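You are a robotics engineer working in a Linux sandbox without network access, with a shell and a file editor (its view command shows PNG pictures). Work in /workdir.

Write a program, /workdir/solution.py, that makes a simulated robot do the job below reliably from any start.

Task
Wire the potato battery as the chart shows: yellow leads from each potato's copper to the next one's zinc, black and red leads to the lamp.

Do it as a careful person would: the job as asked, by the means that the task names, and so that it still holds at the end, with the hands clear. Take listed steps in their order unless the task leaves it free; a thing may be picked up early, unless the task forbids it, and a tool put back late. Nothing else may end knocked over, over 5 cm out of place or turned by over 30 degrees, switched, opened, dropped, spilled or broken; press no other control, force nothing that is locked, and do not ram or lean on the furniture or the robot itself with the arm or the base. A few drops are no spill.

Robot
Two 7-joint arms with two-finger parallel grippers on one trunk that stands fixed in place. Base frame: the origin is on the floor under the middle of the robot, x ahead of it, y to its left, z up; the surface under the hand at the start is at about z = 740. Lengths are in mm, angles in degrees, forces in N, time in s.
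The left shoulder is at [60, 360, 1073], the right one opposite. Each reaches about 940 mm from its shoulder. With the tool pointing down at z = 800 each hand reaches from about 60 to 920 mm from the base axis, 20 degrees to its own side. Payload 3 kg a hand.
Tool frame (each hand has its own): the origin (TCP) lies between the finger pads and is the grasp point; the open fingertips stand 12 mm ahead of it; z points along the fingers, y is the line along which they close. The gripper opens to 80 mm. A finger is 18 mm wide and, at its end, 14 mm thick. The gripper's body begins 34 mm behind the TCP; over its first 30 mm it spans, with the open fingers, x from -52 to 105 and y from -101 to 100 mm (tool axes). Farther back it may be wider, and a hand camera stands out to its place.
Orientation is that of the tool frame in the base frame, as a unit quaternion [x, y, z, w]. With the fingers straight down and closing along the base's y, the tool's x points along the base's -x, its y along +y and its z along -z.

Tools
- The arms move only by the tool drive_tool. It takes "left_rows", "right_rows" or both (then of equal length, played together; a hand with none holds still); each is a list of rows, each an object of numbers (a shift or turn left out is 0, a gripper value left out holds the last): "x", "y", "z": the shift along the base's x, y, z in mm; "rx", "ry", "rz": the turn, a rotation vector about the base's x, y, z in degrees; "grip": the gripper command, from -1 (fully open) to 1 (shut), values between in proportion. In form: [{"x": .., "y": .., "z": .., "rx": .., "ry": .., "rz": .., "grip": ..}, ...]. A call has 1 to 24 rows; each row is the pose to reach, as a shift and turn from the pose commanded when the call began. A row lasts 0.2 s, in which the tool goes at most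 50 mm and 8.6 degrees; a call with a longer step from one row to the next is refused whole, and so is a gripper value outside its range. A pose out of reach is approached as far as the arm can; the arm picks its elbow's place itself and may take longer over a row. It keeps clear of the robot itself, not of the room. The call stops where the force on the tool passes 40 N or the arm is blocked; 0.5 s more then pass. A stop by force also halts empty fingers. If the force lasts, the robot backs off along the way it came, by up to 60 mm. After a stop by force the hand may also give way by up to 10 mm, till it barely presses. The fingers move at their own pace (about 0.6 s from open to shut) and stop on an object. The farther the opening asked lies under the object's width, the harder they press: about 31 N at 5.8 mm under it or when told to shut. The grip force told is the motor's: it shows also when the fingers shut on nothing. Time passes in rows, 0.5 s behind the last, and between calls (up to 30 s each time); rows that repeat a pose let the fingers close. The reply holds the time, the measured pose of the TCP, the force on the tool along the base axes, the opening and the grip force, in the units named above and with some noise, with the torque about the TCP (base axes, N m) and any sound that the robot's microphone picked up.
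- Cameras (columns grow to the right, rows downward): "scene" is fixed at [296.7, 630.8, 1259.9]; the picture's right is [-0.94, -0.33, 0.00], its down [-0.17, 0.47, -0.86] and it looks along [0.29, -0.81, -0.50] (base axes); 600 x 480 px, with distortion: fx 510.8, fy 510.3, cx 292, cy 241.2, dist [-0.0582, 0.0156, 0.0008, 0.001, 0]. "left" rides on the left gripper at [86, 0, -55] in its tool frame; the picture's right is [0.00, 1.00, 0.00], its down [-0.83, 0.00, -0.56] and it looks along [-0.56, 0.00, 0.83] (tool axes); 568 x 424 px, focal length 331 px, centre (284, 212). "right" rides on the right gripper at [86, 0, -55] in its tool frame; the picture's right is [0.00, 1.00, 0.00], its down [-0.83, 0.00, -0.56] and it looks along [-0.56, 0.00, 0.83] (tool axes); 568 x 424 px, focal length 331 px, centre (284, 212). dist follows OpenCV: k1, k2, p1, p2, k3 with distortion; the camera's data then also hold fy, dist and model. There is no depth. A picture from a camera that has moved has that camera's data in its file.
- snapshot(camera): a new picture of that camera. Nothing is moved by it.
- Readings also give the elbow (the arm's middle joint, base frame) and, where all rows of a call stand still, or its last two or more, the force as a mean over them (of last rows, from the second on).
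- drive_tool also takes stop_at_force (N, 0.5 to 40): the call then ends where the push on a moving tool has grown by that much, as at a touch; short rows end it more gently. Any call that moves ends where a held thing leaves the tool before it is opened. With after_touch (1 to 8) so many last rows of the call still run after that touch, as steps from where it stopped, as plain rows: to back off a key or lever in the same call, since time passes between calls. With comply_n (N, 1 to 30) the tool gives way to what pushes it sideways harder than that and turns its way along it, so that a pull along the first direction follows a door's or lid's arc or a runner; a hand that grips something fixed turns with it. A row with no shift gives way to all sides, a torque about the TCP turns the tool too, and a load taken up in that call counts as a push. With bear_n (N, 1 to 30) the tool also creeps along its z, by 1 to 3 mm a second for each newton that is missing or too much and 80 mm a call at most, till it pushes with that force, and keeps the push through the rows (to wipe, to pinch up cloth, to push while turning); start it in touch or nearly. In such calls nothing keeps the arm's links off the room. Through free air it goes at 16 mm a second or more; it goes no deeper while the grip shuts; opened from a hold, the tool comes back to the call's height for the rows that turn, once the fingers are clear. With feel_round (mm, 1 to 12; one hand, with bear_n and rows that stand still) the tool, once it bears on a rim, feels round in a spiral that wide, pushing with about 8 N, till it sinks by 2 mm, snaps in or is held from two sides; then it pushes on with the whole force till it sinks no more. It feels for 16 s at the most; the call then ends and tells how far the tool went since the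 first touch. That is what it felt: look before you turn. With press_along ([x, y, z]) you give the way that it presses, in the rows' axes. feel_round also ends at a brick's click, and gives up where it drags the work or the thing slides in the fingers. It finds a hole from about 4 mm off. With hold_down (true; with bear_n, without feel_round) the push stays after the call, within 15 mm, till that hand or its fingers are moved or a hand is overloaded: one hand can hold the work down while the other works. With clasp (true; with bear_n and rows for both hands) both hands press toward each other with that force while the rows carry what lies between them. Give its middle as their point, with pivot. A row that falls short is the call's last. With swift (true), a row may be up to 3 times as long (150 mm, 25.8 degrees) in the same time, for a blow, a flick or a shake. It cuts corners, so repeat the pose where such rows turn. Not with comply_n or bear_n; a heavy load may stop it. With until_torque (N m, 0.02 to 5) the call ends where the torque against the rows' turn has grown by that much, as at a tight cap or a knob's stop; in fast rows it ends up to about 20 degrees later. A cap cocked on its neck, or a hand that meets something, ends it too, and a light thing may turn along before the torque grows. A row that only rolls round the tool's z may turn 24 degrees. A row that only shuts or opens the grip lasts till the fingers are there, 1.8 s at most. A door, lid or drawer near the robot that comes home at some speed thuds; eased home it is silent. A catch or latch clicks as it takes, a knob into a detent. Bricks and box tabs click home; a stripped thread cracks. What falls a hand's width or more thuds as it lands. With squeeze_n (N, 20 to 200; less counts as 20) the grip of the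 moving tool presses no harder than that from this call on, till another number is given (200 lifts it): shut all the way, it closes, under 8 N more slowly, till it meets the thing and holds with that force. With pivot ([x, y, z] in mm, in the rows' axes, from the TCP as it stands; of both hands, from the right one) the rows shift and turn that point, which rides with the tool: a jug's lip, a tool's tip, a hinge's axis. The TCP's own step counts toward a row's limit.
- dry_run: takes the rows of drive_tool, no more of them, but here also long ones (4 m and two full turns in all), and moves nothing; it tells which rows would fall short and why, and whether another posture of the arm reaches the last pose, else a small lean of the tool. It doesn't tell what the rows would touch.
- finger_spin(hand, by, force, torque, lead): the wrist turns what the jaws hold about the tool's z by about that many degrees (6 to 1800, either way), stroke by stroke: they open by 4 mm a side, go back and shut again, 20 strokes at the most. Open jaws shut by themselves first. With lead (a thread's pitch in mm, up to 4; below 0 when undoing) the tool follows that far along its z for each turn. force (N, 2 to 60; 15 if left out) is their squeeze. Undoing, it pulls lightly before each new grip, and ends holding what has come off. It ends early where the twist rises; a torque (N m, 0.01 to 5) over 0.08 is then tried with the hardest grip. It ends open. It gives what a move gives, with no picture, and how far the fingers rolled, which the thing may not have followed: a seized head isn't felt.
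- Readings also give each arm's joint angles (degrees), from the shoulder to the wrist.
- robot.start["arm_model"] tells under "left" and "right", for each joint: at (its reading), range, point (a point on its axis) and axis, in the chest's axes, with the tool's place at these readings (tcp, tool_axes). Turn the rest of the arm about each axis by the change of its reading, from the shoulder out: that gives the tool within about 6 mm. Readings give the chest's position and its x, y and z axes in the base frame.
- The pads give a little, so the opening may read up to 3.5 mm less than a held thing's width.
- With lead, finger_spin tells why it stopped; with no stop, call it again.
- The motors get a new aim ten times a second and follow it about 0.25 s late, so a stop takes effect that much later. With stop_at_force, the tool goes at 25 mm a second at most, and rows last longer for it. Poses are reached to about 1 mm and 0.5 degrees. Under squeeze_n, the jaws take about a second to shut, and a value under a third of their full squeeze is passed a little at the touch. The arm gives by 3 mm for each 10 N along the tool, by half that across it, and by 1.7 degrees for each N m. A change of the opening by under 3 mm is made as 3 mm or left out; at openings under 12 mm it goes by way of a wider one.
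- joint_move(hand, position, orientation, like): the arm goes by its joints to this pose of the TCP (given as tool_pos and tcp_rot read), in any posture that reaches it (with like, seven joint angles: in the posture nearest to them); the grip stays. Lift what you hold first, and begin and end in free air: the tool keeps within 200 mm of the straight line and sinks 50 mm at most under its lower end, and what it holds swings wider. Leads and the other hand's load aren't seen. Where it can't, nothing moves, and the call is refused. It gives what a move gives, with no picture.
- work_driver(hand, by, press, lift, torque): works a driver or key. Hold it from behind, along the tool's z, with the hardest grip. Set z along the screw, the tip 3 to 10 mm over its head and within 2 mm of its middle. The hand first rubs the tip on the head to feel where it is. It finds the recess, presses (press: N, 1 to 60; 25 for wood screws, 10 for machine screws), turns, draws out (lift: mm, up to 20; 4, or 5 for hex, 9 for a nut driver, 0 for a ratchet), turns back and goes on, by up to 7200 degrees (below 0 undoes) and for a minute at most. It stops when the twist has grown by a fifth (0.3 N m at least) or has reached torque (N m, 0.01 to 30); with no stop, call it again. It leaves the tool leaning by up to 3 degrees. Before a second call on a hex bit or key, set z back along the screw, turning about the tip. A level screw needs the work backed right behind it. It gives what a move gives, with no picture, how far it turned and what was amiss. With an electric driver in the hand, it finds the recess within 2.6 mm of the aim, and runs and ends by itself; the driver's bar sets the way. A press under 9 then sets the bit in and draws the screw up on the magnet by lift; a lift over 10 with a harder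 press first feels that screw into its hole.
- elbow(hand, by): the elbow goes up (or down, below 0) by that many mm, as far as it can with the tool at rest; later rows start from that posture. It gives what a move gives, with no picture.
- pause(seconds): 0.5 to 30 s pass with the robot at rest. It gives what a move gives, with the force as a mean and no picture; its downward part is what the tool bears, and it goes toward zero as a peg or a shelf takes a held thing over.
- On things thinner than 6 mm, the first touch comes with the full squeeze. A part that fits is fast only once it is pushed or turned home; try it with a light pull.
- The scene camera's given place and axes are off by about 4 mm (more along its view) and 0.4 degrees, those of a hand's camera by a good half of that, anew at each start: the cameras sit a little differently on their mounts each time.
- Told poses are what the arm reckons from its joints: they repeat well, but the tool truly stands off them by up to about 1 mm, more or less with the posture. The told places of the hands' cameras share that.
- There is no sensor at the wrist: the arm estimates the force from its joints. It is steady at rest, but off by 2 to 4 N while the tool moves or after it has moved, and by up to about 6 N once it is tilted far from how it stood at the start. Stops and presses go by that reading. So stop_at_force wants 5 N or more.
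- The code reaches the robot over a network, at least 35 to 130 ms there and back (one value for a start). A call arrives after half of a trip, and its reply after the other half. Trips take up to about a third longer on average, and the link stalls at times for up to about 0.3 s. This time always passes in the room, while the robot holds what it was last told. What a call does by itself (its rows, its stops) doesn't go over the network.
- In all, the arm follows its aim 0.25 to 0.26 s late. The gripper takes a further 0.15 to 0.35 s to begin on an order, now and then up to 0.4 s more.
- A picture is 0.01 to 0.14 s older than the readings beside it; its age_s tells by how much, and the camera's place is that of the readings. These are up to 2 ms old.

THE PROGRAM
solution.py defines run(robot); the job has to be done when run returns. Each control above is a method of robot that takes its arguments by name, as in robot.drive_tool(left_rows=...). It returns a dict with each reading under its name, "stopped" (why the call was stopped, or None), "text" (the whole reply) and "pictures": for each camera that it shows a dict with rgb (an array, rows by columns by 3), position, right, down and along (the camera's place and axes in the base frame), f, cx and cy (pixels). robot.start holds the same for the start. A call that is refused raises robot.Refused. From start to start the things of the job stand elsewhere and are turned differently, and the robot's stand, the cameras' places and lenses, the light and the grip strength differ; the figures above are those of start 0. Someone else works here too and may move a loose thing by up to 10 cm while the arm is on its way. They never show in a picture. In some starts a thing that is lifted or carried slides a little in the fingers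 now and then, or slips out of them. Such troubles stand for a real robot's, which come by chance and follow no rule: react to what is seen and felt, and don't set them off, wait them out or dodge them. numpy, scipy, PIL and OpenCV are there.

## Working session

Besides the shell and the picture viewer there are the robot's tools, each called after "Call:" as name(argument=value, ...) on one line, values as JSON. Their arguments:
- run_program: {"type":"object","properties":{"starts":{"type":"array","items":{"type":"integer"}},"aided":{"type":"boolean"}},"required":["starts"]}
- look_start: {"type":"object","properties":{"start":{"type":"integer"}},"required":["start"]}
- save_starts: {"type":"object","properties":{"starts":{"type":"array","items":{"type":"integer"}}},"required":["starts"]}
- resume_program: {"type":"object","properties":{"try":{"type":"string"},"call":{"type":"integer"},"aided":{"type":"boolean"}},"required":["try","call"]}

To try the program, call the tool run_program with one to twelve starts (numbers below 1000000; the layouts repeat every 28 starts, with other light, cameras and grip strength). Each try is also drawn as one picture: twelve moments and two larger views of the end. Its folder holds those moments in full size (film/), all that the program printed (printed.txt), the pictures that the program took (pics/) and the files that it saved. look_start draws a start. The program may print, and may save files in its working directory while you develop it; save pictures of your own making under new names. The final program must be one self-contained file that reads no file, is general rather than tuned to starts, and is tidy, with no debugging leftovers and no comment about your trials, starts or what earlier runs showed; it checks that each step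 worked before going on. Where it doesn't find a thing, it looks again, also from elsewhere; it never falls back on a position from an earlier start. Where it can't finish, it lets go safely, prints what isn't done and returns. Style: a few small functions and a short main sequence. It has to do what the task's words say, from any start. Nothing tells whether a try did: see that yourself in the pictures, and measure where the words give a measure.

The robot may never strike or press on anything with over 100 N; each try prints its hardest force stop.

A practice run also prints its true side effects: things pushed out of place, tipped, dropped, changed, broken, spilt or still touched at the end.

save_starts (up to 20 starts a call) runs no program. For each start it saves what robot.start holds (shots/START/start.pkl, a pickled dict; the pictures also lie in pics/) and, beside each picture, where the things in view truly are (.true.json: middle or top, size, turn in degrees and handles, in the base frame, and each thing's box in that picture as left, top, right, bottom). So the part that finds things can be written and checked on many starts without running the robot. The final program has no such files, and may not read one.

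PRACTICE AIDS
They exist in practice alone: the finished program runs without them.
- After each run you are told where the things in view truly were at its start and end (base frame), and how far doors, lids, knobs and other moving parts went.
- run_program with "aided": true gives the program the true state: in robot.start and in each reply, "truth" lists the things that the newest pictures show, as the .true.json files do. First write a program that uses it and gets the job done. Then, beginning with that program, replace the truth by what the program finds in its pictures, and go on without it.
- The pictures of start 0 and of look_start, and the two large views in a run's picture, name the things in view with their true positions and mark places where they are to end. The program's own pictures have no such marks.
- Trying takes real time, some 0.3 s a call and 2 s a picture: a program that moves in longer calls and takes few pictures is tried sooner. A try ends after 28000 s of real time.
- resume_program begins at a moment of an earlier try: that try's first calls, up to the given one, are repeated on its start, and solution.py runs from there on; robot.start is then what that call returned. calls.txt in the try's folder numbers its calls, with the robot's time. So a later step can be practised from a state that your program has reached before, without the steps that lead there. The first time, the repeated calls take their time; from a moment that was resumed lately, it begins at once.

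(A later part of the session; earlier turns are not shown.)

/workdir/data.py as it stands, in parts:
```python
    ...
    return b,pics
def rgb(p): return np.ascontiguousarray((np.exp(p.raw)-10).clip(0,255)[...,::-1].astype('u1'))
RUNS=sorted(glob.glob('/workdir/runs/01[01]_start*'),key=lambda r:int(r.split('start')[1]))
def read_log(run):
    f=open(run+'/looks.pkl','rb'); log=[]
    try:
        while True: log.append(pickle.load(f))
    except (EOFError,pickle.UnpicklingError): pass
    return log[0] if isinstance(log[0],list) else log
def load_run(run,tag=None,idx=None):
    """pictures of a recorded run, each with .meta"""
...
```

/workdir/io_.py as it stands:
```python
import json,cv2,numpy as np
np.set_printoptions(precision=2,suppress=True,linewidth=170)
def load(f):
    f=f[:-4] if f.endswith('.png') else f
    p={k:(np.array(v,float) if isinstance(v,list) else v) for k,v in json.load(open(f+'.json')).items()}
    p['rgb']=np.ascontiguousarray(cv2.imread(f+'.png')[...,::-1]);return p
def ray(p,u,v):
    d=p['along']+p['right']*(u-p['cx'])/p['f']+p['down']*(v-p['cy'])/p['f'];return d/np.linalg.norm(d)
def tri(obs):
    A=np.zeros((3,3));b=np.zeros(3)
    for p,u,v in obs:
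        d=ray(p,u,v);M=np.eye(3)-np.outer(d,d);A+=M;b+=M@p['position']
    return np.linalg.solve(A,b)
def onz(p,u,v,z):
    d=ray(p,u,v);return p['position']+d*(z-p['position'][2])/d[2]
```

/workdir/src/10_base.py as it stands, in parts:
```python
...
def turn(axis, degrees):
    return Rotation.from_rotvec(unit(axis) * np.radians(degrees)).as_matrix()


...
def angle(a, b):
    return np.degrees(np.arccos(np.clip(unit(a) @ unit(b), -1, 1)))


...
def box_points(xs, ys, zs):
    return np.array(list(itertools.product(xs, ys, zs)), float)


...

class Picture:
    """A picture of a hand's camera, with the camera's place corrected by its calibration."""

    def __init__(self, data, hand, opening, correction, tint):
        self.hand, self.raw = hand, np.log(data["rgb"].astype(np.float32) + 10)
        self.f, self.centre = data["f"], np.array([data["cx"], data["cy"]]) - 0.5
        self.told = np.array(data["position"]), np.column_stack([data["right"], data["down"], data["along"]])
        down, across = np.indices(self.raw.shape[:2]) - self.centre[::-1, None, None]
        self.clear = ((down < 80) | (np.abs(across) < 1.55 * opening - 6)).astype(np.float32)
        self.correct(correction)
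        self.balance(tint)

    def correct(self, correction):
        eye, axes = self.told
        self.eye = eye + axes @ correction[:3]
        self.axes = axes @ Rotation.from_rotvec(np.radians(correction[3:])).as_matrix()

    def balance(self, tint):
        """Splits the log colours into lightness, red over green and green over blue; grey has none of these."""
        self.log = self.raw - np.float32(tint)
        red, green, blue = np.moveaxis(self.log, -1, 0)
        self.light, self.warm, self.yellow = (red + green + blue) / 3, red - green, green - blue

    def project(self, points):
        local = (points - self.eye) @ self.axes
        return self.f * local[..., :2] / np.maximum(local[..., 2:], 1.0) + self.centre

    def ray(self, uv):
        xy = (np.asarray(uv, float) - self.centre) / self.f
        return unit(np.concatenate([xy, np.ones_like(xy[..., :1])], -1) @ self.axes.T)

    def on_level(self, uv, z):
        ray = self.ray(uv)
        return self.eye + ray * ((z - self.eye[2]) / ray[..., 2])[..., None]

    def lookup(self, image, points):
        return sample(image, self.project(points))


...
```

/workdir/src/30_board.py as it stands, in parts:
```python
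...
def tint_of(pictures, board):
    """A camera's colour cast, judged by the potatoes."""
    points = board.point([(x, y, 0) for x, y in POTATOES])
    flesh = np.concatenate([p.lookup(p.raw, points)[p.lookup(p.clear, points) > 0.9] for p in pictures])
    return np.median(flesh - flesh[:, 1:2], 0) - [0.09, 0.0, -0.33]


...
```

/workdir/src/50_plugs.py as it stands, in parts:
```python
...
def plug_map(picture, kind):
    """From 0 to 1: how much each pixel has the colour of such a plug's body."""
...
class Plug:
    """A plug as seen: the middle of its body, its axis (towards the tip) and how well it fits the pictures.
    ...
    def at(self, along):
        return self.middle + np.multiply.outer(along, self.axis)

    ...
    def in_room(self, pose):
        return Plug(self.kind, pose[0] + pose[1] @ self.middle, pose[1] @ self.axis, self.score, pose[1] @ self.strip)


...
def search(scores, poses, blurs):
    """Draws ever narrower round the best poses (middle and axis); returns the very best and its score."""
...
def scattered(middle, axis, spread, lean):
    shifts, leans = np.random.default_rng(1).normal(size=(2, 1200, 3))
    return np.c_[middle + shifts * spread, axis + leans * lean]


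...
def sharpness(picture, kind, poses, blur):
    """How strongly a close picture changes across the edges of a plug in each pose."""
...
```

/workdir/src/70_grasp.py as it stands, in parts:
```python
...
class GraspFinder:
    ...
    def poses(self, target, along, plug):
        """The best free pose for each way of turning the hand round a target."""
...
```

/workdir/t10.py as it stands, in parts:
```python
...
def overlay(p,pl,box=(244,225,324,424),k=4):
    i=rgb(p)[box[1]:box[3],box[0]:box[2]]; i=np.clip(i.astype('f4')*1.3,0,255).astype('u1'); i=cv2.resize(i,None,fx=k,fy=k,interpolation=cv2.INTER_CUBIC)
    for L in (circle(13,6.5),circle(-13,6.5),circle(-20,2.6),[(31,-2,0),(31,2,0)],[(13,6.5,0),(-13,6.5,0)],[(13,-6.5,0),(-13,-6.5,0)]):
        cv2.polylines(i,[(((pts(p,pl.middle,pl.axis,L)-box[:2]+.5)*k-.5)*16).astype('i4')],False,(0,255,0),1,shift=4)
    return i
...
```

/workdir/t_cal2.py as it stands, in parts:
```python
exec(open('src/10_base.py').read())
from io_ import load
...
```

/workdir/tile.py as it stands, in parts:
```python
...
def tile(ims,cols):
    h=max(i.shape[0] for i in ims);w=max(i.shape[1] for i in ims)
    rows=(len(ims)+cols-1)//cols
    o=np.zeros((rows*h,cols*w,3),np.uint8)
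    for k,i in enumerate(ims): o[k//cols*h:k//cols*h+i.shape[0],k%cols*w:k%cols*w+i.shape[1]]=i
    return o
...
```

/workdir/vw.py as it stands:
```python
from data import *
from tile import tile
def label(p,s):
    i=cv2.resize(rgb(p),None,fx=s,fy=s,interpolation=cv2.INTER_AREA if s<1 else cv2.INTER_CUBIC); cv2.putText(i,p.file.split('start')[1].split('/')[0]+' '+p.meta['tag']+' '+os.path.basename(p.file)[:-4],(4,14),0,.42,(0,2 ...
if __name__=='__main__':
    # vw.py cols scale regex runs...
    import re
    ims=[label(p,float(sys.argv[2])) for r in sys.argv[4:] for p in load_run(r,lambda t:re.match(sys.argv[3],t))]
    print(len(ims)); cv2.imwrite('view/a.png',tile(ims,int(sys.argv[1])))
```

View /workdir/view/a.png

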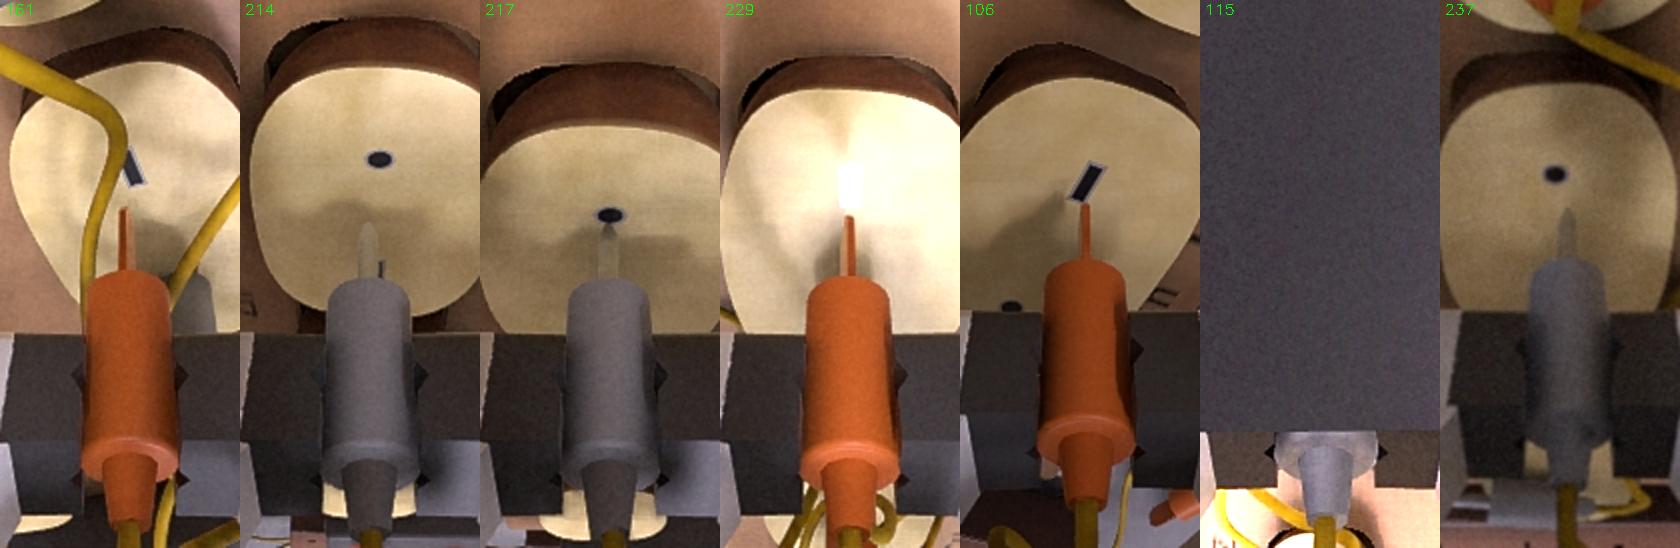

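```bash
cd /workdir; python - <<'E'
s=open('src/10_base.py').read()
a=s.index('class Picture:'); b=s.index('    def project(self')
s=s[:a]+'''class Picture:
    """A picture of a hand's camera, with the camera's place corrected by its calibration."""

    def __init__(self, data, hand, opening, correction, tint):
        self.hand, self.rgb, self.maps = hand, data["rgb"], {}
        self.f, self.centre = data["f"], np.array([data["cx"], data["cy"]]) - 0.5
        self.told = np.array(data["position"]), np.column_stack([data["right"], data["down"], data["along"]])
        self.clear = beside_fingers(self.rgb.shape[:2], round(opening))
        self.correct(correction)
        self.balance(tint)

    def correct(self, correction):
        eye, axes = self.told
        self.eye = eye + axes @ correction[:3]
        self.axes = axes @ Rotation.from_rotvec(np.radians(correction[3:])).as_matrix()

    def balance(self, tint):
        self.tint = np.float32(tint)
        self.log = np.log(self.rgb + np.float32(10)) - self.tint

    @property
    def light(self):
        return cv2.transform(self.log, np.full((1, 3), 1 / 3))

    @property
    def warm(self):
        """Red over green; grey has none of it."""
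        return self.log[..., 0] - self.log[..., 1]

    @property
    def yellow(self):
        """Green over blue; grey has none of it."""
        return self.log[..., 1] - self.log[..., 2]

'''+s[b:]
s=s.replace('''class Picture:''','''@functools.lru_cache(maxsize=8)
def beside_fingers(shape, opening):
    """One where a hand's camera sees past its own fingers."""
    down, across = np.indices(shape) - np.array(shape)[:, None, None] / 2
    return np.float32((down < 80) | (np.abs(across) < 1.55 * opening - 6))


def kept(make):
    """Keeps a map with values from 0 to 1 with its picture, in bytes."""
    @functools.wraps(make)
    def get(picture, *arguments):
        if (make, arguments) not in picture.maps:
            picture.maps[make, arguments] = np.uint8(np.clip(make(picture, *arguments), 0, 1) * 255)
        return picture.maps[make, arguments] * np.float32(1 / 255)

    return get


class Picture:''')
open('src/10_base.py','w').write(s)
import re
for f in ('40_cords','50_plugs','60_layout'):
    s=open('src/%s.py'%f).read(); s=re.sub(r'@functools.lru_cache\(maxsize=\d+\)','@kept',s); open('src/%s.py'%f,'w').write(s)
s=open('src/30_board.py').read()
s=s.replace("p.lookup(p.raw, points)[","(p.lookup(p.log, points) + p.tint)[")
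open('src/30_board.py','w').write(s)
s=open('data.py').read()
s=s.replace("np.ascontiguousarray((np.exp(p.raw)-10).clip(0,255)[...,::-1].astype('u1'))","np.ascontiguousarray(p.rgb[...,::-1])")
open('data.py','w').write(s)
E
cat > mkheld.py <<'E'
from vw import *
out=[]
for r in sys.argv[1:]:
    log=read_log(r); idx=[]
    for i,m in enumerate(log):
        pos,R=m['poses'][m['hand']]
        if m['tag'].startswith('lead') and 9.5<m['width']<12.8 and m['truth'] and any('plug' in t['name'] and np.linalg.norm(t['centre']-pos)<25 for t in m['truth']): idx.append(i)
    last=None
    for p in load_run(r,idx=set(idx)):
        pos,R=p.meta['poses'][p.hand]; T=min([t for t in p.meta['truth'] if 'plug' in t['name']],key=lambda t:np.linalg.norm(t['centre']-pos)); c=(T['centre']-pos)@R
        axial=c[2]>9 and abs(c[0])<9 and (abs(R[2,2])>.95 or c[2]>12)
        if (abs(R[2,2])>.95 and c[2]<9) or pos[2]<832 or (last is not None and np.linalg.norm(pos-last)<1): continue
        last=pos
        if '020_start20' in r and p.meta['t']>490 and axial: continue
        if not axial and c[0]>0: continue
        out.append(dict(name=r.split('/')[-1]+'#%d'%p.meta['i'],data=dict(rgb=p.rgb,f=p.f,cx=p.centre[0]+.5,cy=p.centre[1]+.5,position=p.told[0],right=p.told[1][:,0],down=p.told[1][:,1],along=p.told[1][:,2]),meta={k:p.meta[k] for k in ('hand','width','corr','tint')},pose=(pos,R),kind=T['name'].split()[0],c=c,tilt=T['tilt'],yaw=T['yaw'],axial=axial))
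pickle.dump(out,open('held.pkl','wb')); print(len(out),sum(o['axial'] for o in out))
E
python mkheld.py runs/018_start* runs/020_start*
cat > t14.py <<'E'
from t10 import *
H=pickle.load(open('held.pkl','rb'))
for h in H: m=h['meta']; h['p']=Picture(h['data'],m['hand'],m['width'],m['corr'],m['tint'])
def evaluate(fit,show=False):
    E={0:[],1:[]}; bad=[]
    for h in H:
        nom=Plug(h['kind'],np.array([0,0,9.]),Z) if h['axial'] else Plug(h['kind'],np.array([-13,0,0.]),X)
        f=fit(h['p'],h['pose'],nom); e=f.at(5.5)-h['c']; dt=angle(h['pose'][1]@f.axis,-Z)-h['tilt']; E[int(h['axial'])].append([e[0],e[2],dt]); h['f']=f
        if np.hypot(e[0],e[2])>2.8 or abs(dt)>4: bad.append((h,e,dt))
    for k in E: e=np.array(E[k]); print('axial' if k else 'side',len(e),'mean',e.mean(0),'sd',e.std(0),'bad',sum(b[0]['axial']==k for b in bad),end=' | ')
    print()
    if show:
        for h,e,dt in bad[:14]: print(h['name'],h['kind'],h['c'],e,round(dt),round(h['f'].score,2))
        cv2.imwrite('view/a.png',tile([overlay(h['p'],h['f'].in_room(h['pose']),box=(244,240,324,424),k=2) for h,_,_ in bad[:20]],10))
if __name__=='__main__': evaluate(fit_held,True)
E
python t14.py
```

```text
96 53
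side 43 mean [0.56 0.01 0.54] sd [2.41 1.23 2.56] bad 11 | axial 53 mean [0.41 0.14 0.47] sd [1.15 0.69 2.95] bad 3 | 
018_start0#113 zinc [-6.38  0.13  0.32] [ 5.97 -1.27 -2.1 ] -3 0.54
018_start0#123 copper [-12.61   0.7    6.99] [ 3.   -0.15 -1.04] 0 0.63
018_start0#139 copper [-7.99  0.14 10.11] [ 3.76 -0.87 -0.29] 19 0.41
018_start0#152 zinc [-6.4   0.33 15.3 ] [ 3.63 -1.4  -0.52] -3 0.54
020_start0#64 zinc [-7.32  0.29 -0.76] [ 4.57 -1.38 -0.77] 3 0.53
020_start0#79 copper [-6.97 -0.09 -0.67] [-2.55 -0.6   2.78] 6 0.45
020_start0#145 zinc [ 0.42 -0.2  13.52] [-0.49  1.4   0.31] 5 0.55
020_start0#416 black [-9.6  -0.29  0.22] [ 4.04 -0.92 -0.68] 4 0.53
020_start0#424 zinc [-8.55  0.06  0.28] [ 8.91 -1.67 -3.19] -4 0.55
020_start0#470 red [-7.5   0.19 -0.52] [ 5.92 -1.09  0.44] -4 0.55
020_start0#527 copper [-7.36 -0.19  0.36] [-1.34 -1.05  1.22] 4 0.47
020_start0#528 copper [-7.54  0.6  -0.59] [ 3.28 -1.63  0.07] 6 0.48
020_start0#536 red [-10.43   0.54  -0.99] [-1.56 -1.5   2.41] 1 0.54
020_start0#540 red [-9.8  -0.3  -0.78] [-2.58 -0.98  2.32] 9 0.5
```

View /workdir/view/a.png

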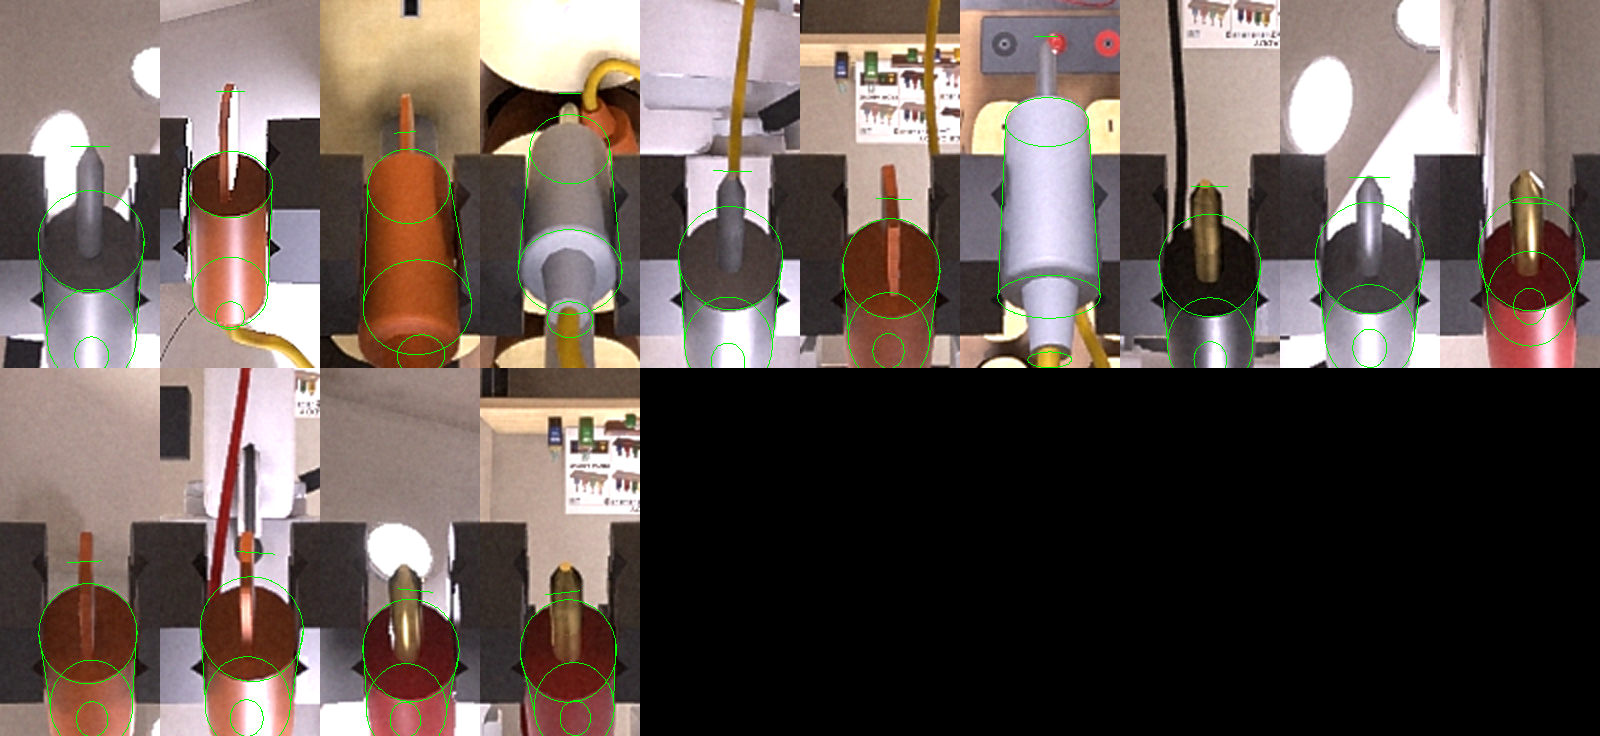

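```bash
cd /workdir; cat > t15.py <<'E'
from t14 import *
def make(fill=.25,chroma=True,pm=.003,pa=.08,sat=(3,.1),py=.004,extra=True):
    def fit(picture,pose,plug):
        position,R=pose
        if chroma and plug.kind in('zinc','black'): colour=np.exp(-((picture.warm/.16)**2+(picture.yellow/.16)**2)**2/2)
        elif chroma: colour=np.clip((picture.warm-.15)/.2,0,1)
        else: colour=plug_map(picture,plug.kind)
        inside=np.r_[box_points((-12,-4,4),(-4.5,4.5),[0]),box_points([-12],(-3.5,3.5),(-4,4)),box_points((-15,-18),(-2,2),[0])]
        def scores(poses,blur):
            middles,axes=position+poses[:,:3]@R.T,poses[:,3:]@R.T
            basis=np.stack([axes,np.broadcast_to(R[:,1],axes.shape),np.cross(axes,R[:,1])],1)
            filled=picture.lookup(colour,middles[:,None]+inside@basis).mean(1)
            skew=py*poses[:,1]**2+12*poses[:,4]**2
            d=np.linalg.norm((poses[:,:3]-plug.middle)[:,::2],axis=1); a=np.linalg.norm(poses[:,3:]-plug.axis,axis=1)
            moved=pm*np.tanh(d/sat[0])*sat[0]+pa*np.tanh(a/sat[1])*sat[1]
            return sharpness(picture,plug.kind,np.c_[middles,axes],blur)+fill*(filled-1)-skew-moved
        fits=[]
        for swivel,spread in ((0,1.),(0,4.),(-16,3.),(16,3.)):
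            M=turn(Y,swivel); fits.append(search(scores,scattered(M@plug.middle,M@plug.axis,[spread,.6,spread],[.03*spread,.005,.03*spread]),np.geomspace(2.2,.9,10)))
        return Plug(plug.kind,*max(fits,key=lambda f:f[2]))
    return fit
if __name__=='__main__':
  for kw in (dict(),dict(fill=.5),dict(pm=.01,pa=.25),dict(pm=.01,pa=.25,fill=.5),dict(pm=.016,pa=.3,fill=.5),dict(pm=.01,pa=.25,fill=.8)):
    print(kw,end=' '); evaluate(make(**kw))
  evaluate(make(pm=.01,pa=.25,fill=.5),True)
  for p in load_run('runs/020_start0',idx=(213,214,217,219)):
    f=make(pm=.01,pa=.25,fill=.5)(p,p.meta['poses'][p.hand],Plug('zinc',np.array([0,0,9.]),Z)); print(f.middle,f.axis,f.score)
E
python t15.py
```

```text
{} side 43 mean [ 0.61 -0.03  1.02] sd [2.77 1.48 2.94] bad 13 | axial 53 mean [0.29 0.24 0.43] sd [1.5  0.89 3.72] bad 4 | 
{'fill': 0.5} side 43 mean [ 0.54 -0.09  5.18] sd [ 3.69  1.46 16.6 ] bad 18 | axial 53 mean [0.19 0.31 0.56] sd [1.25 0.77 3.42] bad 4 | 
{'pm': 0.01, 'pa': 0.25} side 43 mean [ 0.6  -0.07  0.45] sd [2.1  1.05 2.33] bad 7 | axial 53 mean [0.76 0.02 0.55] sd [1.64 1.   1.95] bad 5 | 
{'pm': 0.01, 'pa': 0.25, 'fill': 0.5} side 43 mean [ 0.67 -0.03  3.22] sd [ 3.24  1.4  12.24] bad 16 | axial 53 mean [0.54 0.19 0.32] sd [1.75 1.1  2.56] bad 5 | 
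{'pm': 0.016, 'pa': 0.3, 'fill': 0.5} side 43 mean [ 0.8  -0.18  2.62] sd [ 2.92  1.09 11.77] bad 13 | axial 53 mean [ 0.95 -0.11  0.56] sd [1.89 1.14 1.88] bad 12 | 
{'pm': 0.01, 'pa': 0.25, 'fill': 0.8} side 43 mean [ 0.26 -0.11  6.35] sd [ 3.78  1.27 19.09] bad 17 | axial 53 mean [0.39 0.32 0.25] sd [1.85 1.16 2.6 ] bad 4 | 
side 43 mean [ 0.67 -0.03  3.22] sd [ 3.24  1.4  12.24] bad 16 | axial 53 mean [0.54 0.19 0.32] sd [1.75 1.1  2.56] bad 5 | 
018_start0#113 zinc [-6.38  0.13  0.32] [ 6.13 -1.3  -2.24] -3 0.57
018_start0#123 copper [-12.61   0.7    6.99] [ 3.15 -0.18 -1.2 ] 0 0.69
018_start0#139 copper [-7.99  0.14 10.11] [ 9.36 -0.9   4.42] 10 0.49
018_start0#143 zinc [-5.8  -0.04 16.8 ] [ 3.78 -1.09 -2.14] 0 0.55
018_start0#148 zinc [-5.88 -0.11 15.41] [-4.16 -0.54  3.96] -12 0.57
018_start0#151 zinc [-5.3  -0.27 16.1 ] [ 2.76 -0.78 -2.27] -2 0.55
020_start0#64 zinc [-7.32  0.29 -0.76] [ 7.32 -1.34 -1.75] 5 0.54
020_start0#75 copper [-7.24 -0.56 -1.34] [-1.77 -0.79  2.55] 6 0.58
020_start0#79 copper [-6.97 -0.09 -0.67] [-2.16 -0.65  2.7 ] 6 0.58
020_start0#145 zinc [ 0.42 -0.2  13.52] [-0.38  1.41  0.23] 5 0.57
020_start0#350 zinc [-8.58  0.19  0.13] [ 4.15 -1.66 -0.68] 0 0.52
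020_start0#408 black [-9.55 -0.27 -0.27] [-1.65 -1.07  2.41] 3 0.51
020_start0#416 black [-9.6  -0.29  0.22] [ 7.52 -1.06 -1.85] 7 0.53
020_start0#424 zinc [-8.55  0.06  0.28] [ 9.14 -1.71 -3.31] -4 0.62
[1.21 0.83 8.55] [ 0.22 -0.01 -0.97] 0.4197005185202013
[ 2.24 -1.19  8.02] [0.03 0.   1.  ] 0.5004930807928208
[ 2.25 -1.55  8.06] [0.03 0.01 1.  ] 0.4982792934174372
[-0.   -1.38  8.93] [0.12 0.01 0.99] 0.5116200948599452
```

```bash
cd /workdir && ls && wc -l src/*.py && cat build.sh && cat src/10_base.py src/20_motion.py
```

```text
__pycache__
build.sh
data.py
dev.py
devlib.py
held.pkl
io_.py
kin.py
m1.py
mkheld.py
ortho.py
pics
runs
shots
solution.py
src
start0
t1.py
t10.py
t11.py
t12.py
t13.py
t14.py
t15.py
t2.py
t3.py
t4.py
t5.py
t6.py
t7.py
t8.py
t9.py
t_cal.py
t_cal2.py
tile.py
tl.py
truth.py
vi.py
view
vr.py
vw.py
  172 src/10_base.py
  147 src/20_motion.py
  171 src/30_board.py
   80 src/40_cords.py
  170 src/50_plugs.py
   47 src/55_hanging.py
   94 src/60_layout.py
  121 src/70_grasp.py
  152 src/75_take.py
  182 src/80_pass.py
  117 src/85_insert.py
  160 src/95_main.py
 1613 total
#!/bin/bash
# build.sh dev | final
cd /workdir
if [ "$1" = final ]; then cat src/*.py | grep -v '# dev$' > solution.py
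else (cat src/*.py; echo; echo; echo "import pickle"; sed -n '/^np.set_printoptions/,$p' devlib.py) > solution.py; fi
python -m pyflakes solution.py 2>/dev/null; python -c "import ast;ast.parse(open('solution.py').read())"; wc -l solution.py
"""Wire the potato battery.

Each lead is lifted off the table, its plugs are passed from hand to hand until one
hand holds them along their axis, and they are pushed into their holes under sight.
Lengths are in mm; poses are (position, rotation matrix) in the base frame.
"""
import functools
import itertools

import cv2
import numpy as np
from scipy import ndimage, optimize, stats
from scipy.sparse import csgraph
from scipy.spatial import cKDTree
from scipy.spatial.transform import Rotation

X, Y, Z = np.eye(3)
HANDS = ("left", "right")
SIDE = {"left": 1, "right": -1}
OTHER = {"left": "right", "right": "left"}
CAMERA_AT, CAMERA_PITCH = np.array([86.0, 0.0, -55.0]), 34.0
WRIST, EASY_REACH = 207.0, 765.0

TABLE, POTATO_TOP, RACK_TOP = 740.0, 47.5, 27.5
POTATOES = [(x, y) for x in (-45, 45) for y in (98, 0, -98)]
HOLES = {"1Zn": (-45, 118, 0), "1Cu": (-45, 78, 0), "2Zn": (-45, 20, 0), "2Cu": (-45, -20, 0),
         "3Zn": (-45, -78, 0), "3Cu": (-45, -118, 0), "4Zn": (45, -118, 0), "4Cu": (45, -78, 0),
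         "5Zn": (45, -20, 0), "5Cu": (45, 20, 0), "6Zn": (45, 78, 0), "6Cu": (45, 118, 0),
         "black socket": (-45, 187.2, 4), "red socket": (45, 187.2, 4)}
LEADS = [("yellow", {"copper": f"{n}Cu", "zinc": f"{n + 1}Zn"}) for n in range(1, 6)]
LEADS += [("black", {"zinc": "1Zn", "black": "black socket"}), ("red", {"copper": "6Cu", "red": "red socket"})]
USUAL_TINT = np.array([0.04, 0.0, 0.11])
COLOURS = ("yellow", "black", "red")
LAMP_LEAD = {"zinc": "black", "copper": "red"}
BODY, RADIUS, TIP, SLEEVE, CORD = 26.0, 6.5, 18.0, 7.0, 290.0
REACH, GRIP_APART, V_PITCH, PATIENCE = BODY / 2 + TIP, 22.5, 50.0, 8


class Setback(Exception):
    """A step did not work out; the lead in work is begun anew."""


class LostFromSight(Setback):
    """A plug is not where it was seen a moment ago."""


# ---------------------------------------------------------------- geometry

def unit(v):
    v = np.asarray(v, float)
    return v / (np.linalg.norm(v, axis=-1, keepdims=True) + 1e-12)


def turn(axis, degrees):
    return Rotation.from_rotvec(unit(axis) * np.radians(degrees)).as_matrix()


def rotvec(R):
    return np.degrees(Rotation.from_matrix(R).as_rotvec())


def angle(a, b):
    return np.degrees(np.arccos(np.clip(unit(a) @ unit(b), -1, 1)))


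def level_with(a, b):
    """The smallest turn that takes one direction to another."""
    return turn(np.cross(a, b) + 1e-9 * X, angle(a, b))


def frame(z, x):
    """Tool axes with the fingers along z and the camera's side towards x."""
    z = unit(z)
    x = unit(x - z * (x @ z))
    return np.column_stack([x, np.cross(z, x), z])


def viewpoint(eye, target, up):
    """The tool pose that puts the hand's camera at eye, looking at target."""
    R = frame(target - eye, up) @ turn(Y, CAMERA_PITCH)
    return eye - R @ CAMERA_AT, R


def grid(xs, ys, z):
    return np.stack(np.broadcast_arrays(xs[:, None], ys[None, :], float(z)), -1)


def box_points(xs, ys, zs):
    return np.array(list(itertools.product(xs, ys, zs)), float)


def sample(image, uv, nearest=False):
    """The image's values at the pixels uv (any shape); zero outside."""
    flat = np.asarray(uv, np.float32).reshape(-1, 2)
    count = len(flat)
    flat = np.resize(flat, (count // 1024 + 1, 1024, 2))
    out = cv2.remap(image, flat, None, cv2.INTER_NEAREST if nearest else cv2.INTER_LINEAR)
    return out.reshape((-1,) + image.shape[2:])[:count].reshape(uv.shape[:-1] + image.shape[2:])


@functools.lru_cache(maxsize=8)
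def beside_fingers(shape, opening):
    """One where a hand's camera sees past its own fingers."""
    down, across = np.indices(shape) - np.array(shape)[:, None, None] / 2
    return np.float32((down < 80) | (np.abs(across) < 1.55 * opening - 6))


def kept(make):
    """Keeps a map with values from 0 to 1 with its picture, in bytes."""
    @functools.wraps(make)
    def get(picture, *arguments):
        if (make, arguments) not in picture.maps:
            picture.maps[make, arguments] = np.uint8(np.clip(make(picture, *arguments), 0, 1) * 255)
        return picture.maps[make, arguments] * np.float32(1 / 255)

    return get


class Picture:
    """A picture of a hand's camera, with the camera's place corrected by its calibration."""

    def __init__(self, data, hand, opening, correction, tint):
        self.hand, self.rgb, self.maps = hand, data["rgb"], {}
        self.f, self.centre = data["f"], np.array([data["cx"], data["cy"]]) - 0.5
        self.told = np.array(data["position"]), np.column_stack([data["right"], data["down"], data["along"]])
        self.clear = beside_fingers(self.rgb.shape[:2], round(opening))
        self.correct(correction)
        self.balance(tint)

    def correct(self, correction):
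        eye, axes = self.told
        self.eye = eye + axes @ correction[:3]
        self.axes = axes @ Rotation.from_rotvec(np.radians(correction[3:])).as_matrix()

    def balance(self, tint):
        self.tint = np.float32(tint)
        self.log = np.log(self.rgb + np.float32(10)) - self.tint

    @property
    def light(self):
        return cv2.transform(self.log, np.full((1, 3), 1 / 3))

    @property
    def warm(self):
        """Red over green; grey has none of it."""
        return self.log[..., 0] - self.log[..., 1]

    @property
    def yellow(self):
        """Green over blue; grey has none of it."""
        return self.log[..., 1] - self.log[..., 2]

    def project(self, points):
        local = (points - self.eye) @ self.axes
        return self.f * local[..., :2] / np.maximum(local[..., 2:], 1.0) + self.centre

    def ray(self, uv):
        xy = (np.asarray(uv, float) - self.centre) / self.f
        return unit(np.concatenate([xy, np.ones_like(xy[..., :1])], -1) @ self.axes.T)

    def on_level(self, uv, z):
        ray = self.ray(uv)
        return self.eye + ray * ((z - self.eye[2]) / ray[..., 2])[..., None]

    def lookup(self, image, points):
        return sample(image, self.project(points))


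def share(pictures, test, points):
    """For each point, the share of the pictures that show it in which it passes a colour test."""
    seen = sum(p.lookup(p.clear, points) for p in pictures)
    return sum(p.lookup(p.clear * test(p), points) for p in pictures) / np.maximum(seen, 1)


# ---------------------------------------------------------------- the arms

class Arm:
    """One arm's kinematics, to tell ahead whether its joints allow a way."""

    def __init__(self, start, hand):
        model, chest = start["arm_model"][hand], np.array(start["chest axes"]).T
        origin = np.array(start["chest position"])
        self.zero, self.range = np.radians(model["at"]), np.radians(model["range"])
        self.points, self.axes = model["point"] @ chest.T + origin, model["axis"] @ chest.T
        self.tcp, self.tool = chest @ model["tcp"] + origin, chest @ np.array(model["tool_axes"]).T

    def forward(self, joints):
        R, shift, points, axes = np.eye(3), np.zeros(3), [], []
        turns = Rotation.from_rotvec(self.axes * (joints - self.zero)[:, None]).as_matrix()
        for point, axis, M in zip(self.points, self.axes, turns):
            points.append(R @ point + shift)
            axes.append(R @ axis)
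            shift, R = shift + R @ (point - M @ point), R @ M
        return R @ self.tcp + shift, R @ self.tool, np.array(points), np.array(axes)

    def follow(self, joints, poses):
        """The joints at the end of a way, and the least room (degrees) that they have on its second half."""
        low, high = self.range.T
        room = []
        for position, R in poses:
            for _ in range(4):
                at, tool, points, axes = self.forward(joints)
                error = np.r_[(position - at) / 300, np.radians(rotvec(R @ tool.T))]
                J = np.r_[np.cross(axes, at - points).T / 300, axes.T]
                inverse = J.T @ np.linalg.inv(J @ J.T + 1e-3 * np.eye(6))
                strain = (2 * joints - low - high) / (high - low)
                step = inverse @ error - (np.eye(7) - inverse @ J) @ (0.1 * strain ** 5)
                joints = np.clip(joints + step * min(1, 0.4 / np.abs(step).max()), low, high)
            spare = np.minimum(joints - low - np.radians([0, 0, 0, 20, 0, 0, 0]), high - joints)
            room.append(np.degrees(spare.min()) - 300 * np.linalg.norm(error))
        return joints, min(room[len(room) // 2:])

    def plan(self, joints, start, goal):
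        """The better of the two ways round for the wrist: (way, joints at its end, room)."""
        swing = unit(np.cross(start[1][:, 2], goal[1][:, 2]) + 1e-9 * X), angle(start[1][:, 2], goal[1][:, 2])
        roll = rotvec((turn(*swing) @ start[1]).T @ goal[1])[2]
        options = []
        for twist in (roll, roll - 360 * np.sign(roll)):
            way = Way(start, goal[0] - start[0], swing, twist)
            count = 2 + int(max(way.length / 100, way.turned / 20))
            options.append((way, *self.follow(joints, [way.at(t) for t in np.linspace(0, 1, count + 1)[1:]])))
            if options[-1][2] > 8 or abs(roll) < 25:
                break
        return max(options, key=lambda option: option[2])


class Way:
    """A straight move, along which the tool swings its axis over and rolls about it."""

    def __init__(self, start, shift, swing, twist):
        self.start, self.shift, self.swing, self.twist = start, shift, swing, twist
        self.length, self.turned = np.linalg.norm(shift), np.hypot(swing[1], twist)

    def at(self, t):
        return self.start[0] + t * self.shift, turn(self.swing[0], t * self.swing[1]) @ self.start[1] @ turn(Z, t * self.twist)


class Rig:
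    """The robot, with its last readings and its cameras' calibration."""

    def __init__(self, robot):
        self.robot, self.state = robot, robot.start
        self.arms = {hand: Arm(robot.start, hand) for hand in HANDS}
        self.correction = {hand: np.zeros(6) for hand in HANDS}
        self.tint = {hand: USUAL_TINT for hand in HANDS}
        self.aim = {hand: self.pose(hand) for hand in HANDS}
        self.shut = dict.fromkeys(HANDS, False)

    def pose(self, hand):
        return np.array(self.state[hand + "_tool_pos"]), Rotation.from_quat(self.state[hand + "_tcp_rot"]).as_matrix()

    def joints(self, hand):
        return np.radians(self.state[hand + "_joint angles"])

    def width(self, hand):
        return self.state[hand + "_grip_width"]

    def force(self, hand):
        return np.array(self.state[hand + "_contact_force"])

    def stretch(self, hand, pose):
        """How far a pose puts the wrist from the shoulder."""
        return np.linalg.norm(pose[0] - WRIST * pose[1][:, 2] - self.arms[hand].points[1])

    def within_reach(self, hand, pose):
        """The pose, drawn level towards the shoulder as far as the arm needs."""
        inward = unit((self.arms[hand].points[1] - pose[0]) * [1, 1, 0])
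        return pose[0] + inward * 1.15 * max(self.stretch(hand, pose) - EASY_REACH, 0), pose[1]

    def plan(self, hand, goal):
        return self.arms[hand].plan(self.joints(hand), self.aim[hand], goal)

    def drive(self, poses, **options):
        """One call through the listed poses of each hand; tells why it stopped, if it did."""
        rows = {}
        for hand, path in poses.items():
            position, R = self.aim[hand]
            steps = [np.r_[p - position, rotvec(M @ R.T)].tolist() for p, M in path]
            rows[hand + "_rows"] = [dict(zip(("x", "y", "z", "rx", "ry", "rz"), step)) for step in steps]
        self.state = self.robot.drive_tool(**rows, **options)
        lost = self.state["stopped"] or "out of reach" in self.state["text"]
        self.aim.update({hand: self.pose(hand) if lost else path[-1] for hand, path in poses.items()})
        return self.state["stopped"]

    def move(self, goals, step=45.0):
        """Takes the hands to their goals together, starting and ending gently."""
        ways = {hand: self.plan(hand, goal)[0] for hand, goal in goals.items()}
        rows = max(max(way.length / step, way.turned / 7.5) for way in ways.values())
        count = int(rows + (1.9 if rows > 1 else 1))
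        pace = np.ones(count)
        pace[[0, -1]] = 0.55
        times = np.cumsum(pace) / pace.sum()
        for part in np.array_split(times, (count - 1) // 22 + 1):
            stopped = self.drive({hand: [way.at(t) for t in part] for hand, way in ways.items()})
            if stopped or any(self.missed(hand, way.at(part[-1])) for hand, way in ways.items()):
                raise Setback(f"a move fell short ({stopped or 'out of reach'})")

    def missed(self, hand, goal):
        position, R = self.pose(hand)
        return np.linalg.norm(position - goal[0]) > 6 or np.linalg.norm(rotvec(R @ goal[1].T)) > 4

    def shift(self, hand, by, step=45.0):
        position, R = self.aim[hand]
        self.move({hand: (position + by, R)}, step)

    def grip(self, hand, width):
        self.state = self.robot.drive_tool(**{hand + "_rows": [{"grip": 1 - width / 40}]})
        self.shut[hand] = width == 0
        return self.width(hand)

    def has_plug(self, hand):
        return 9.5 < self.width(hand) < 14.5

    def wait(self, seconds):
        self.state = self.robot.pause(seconds=seconds)

    def look(self, hand):
        data = self.robot.snapshot(camera=hand)["pictures"][hand]
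        return Picture(data, hand, self.width(hand), self.correction[hand], self.tint[hand])
```

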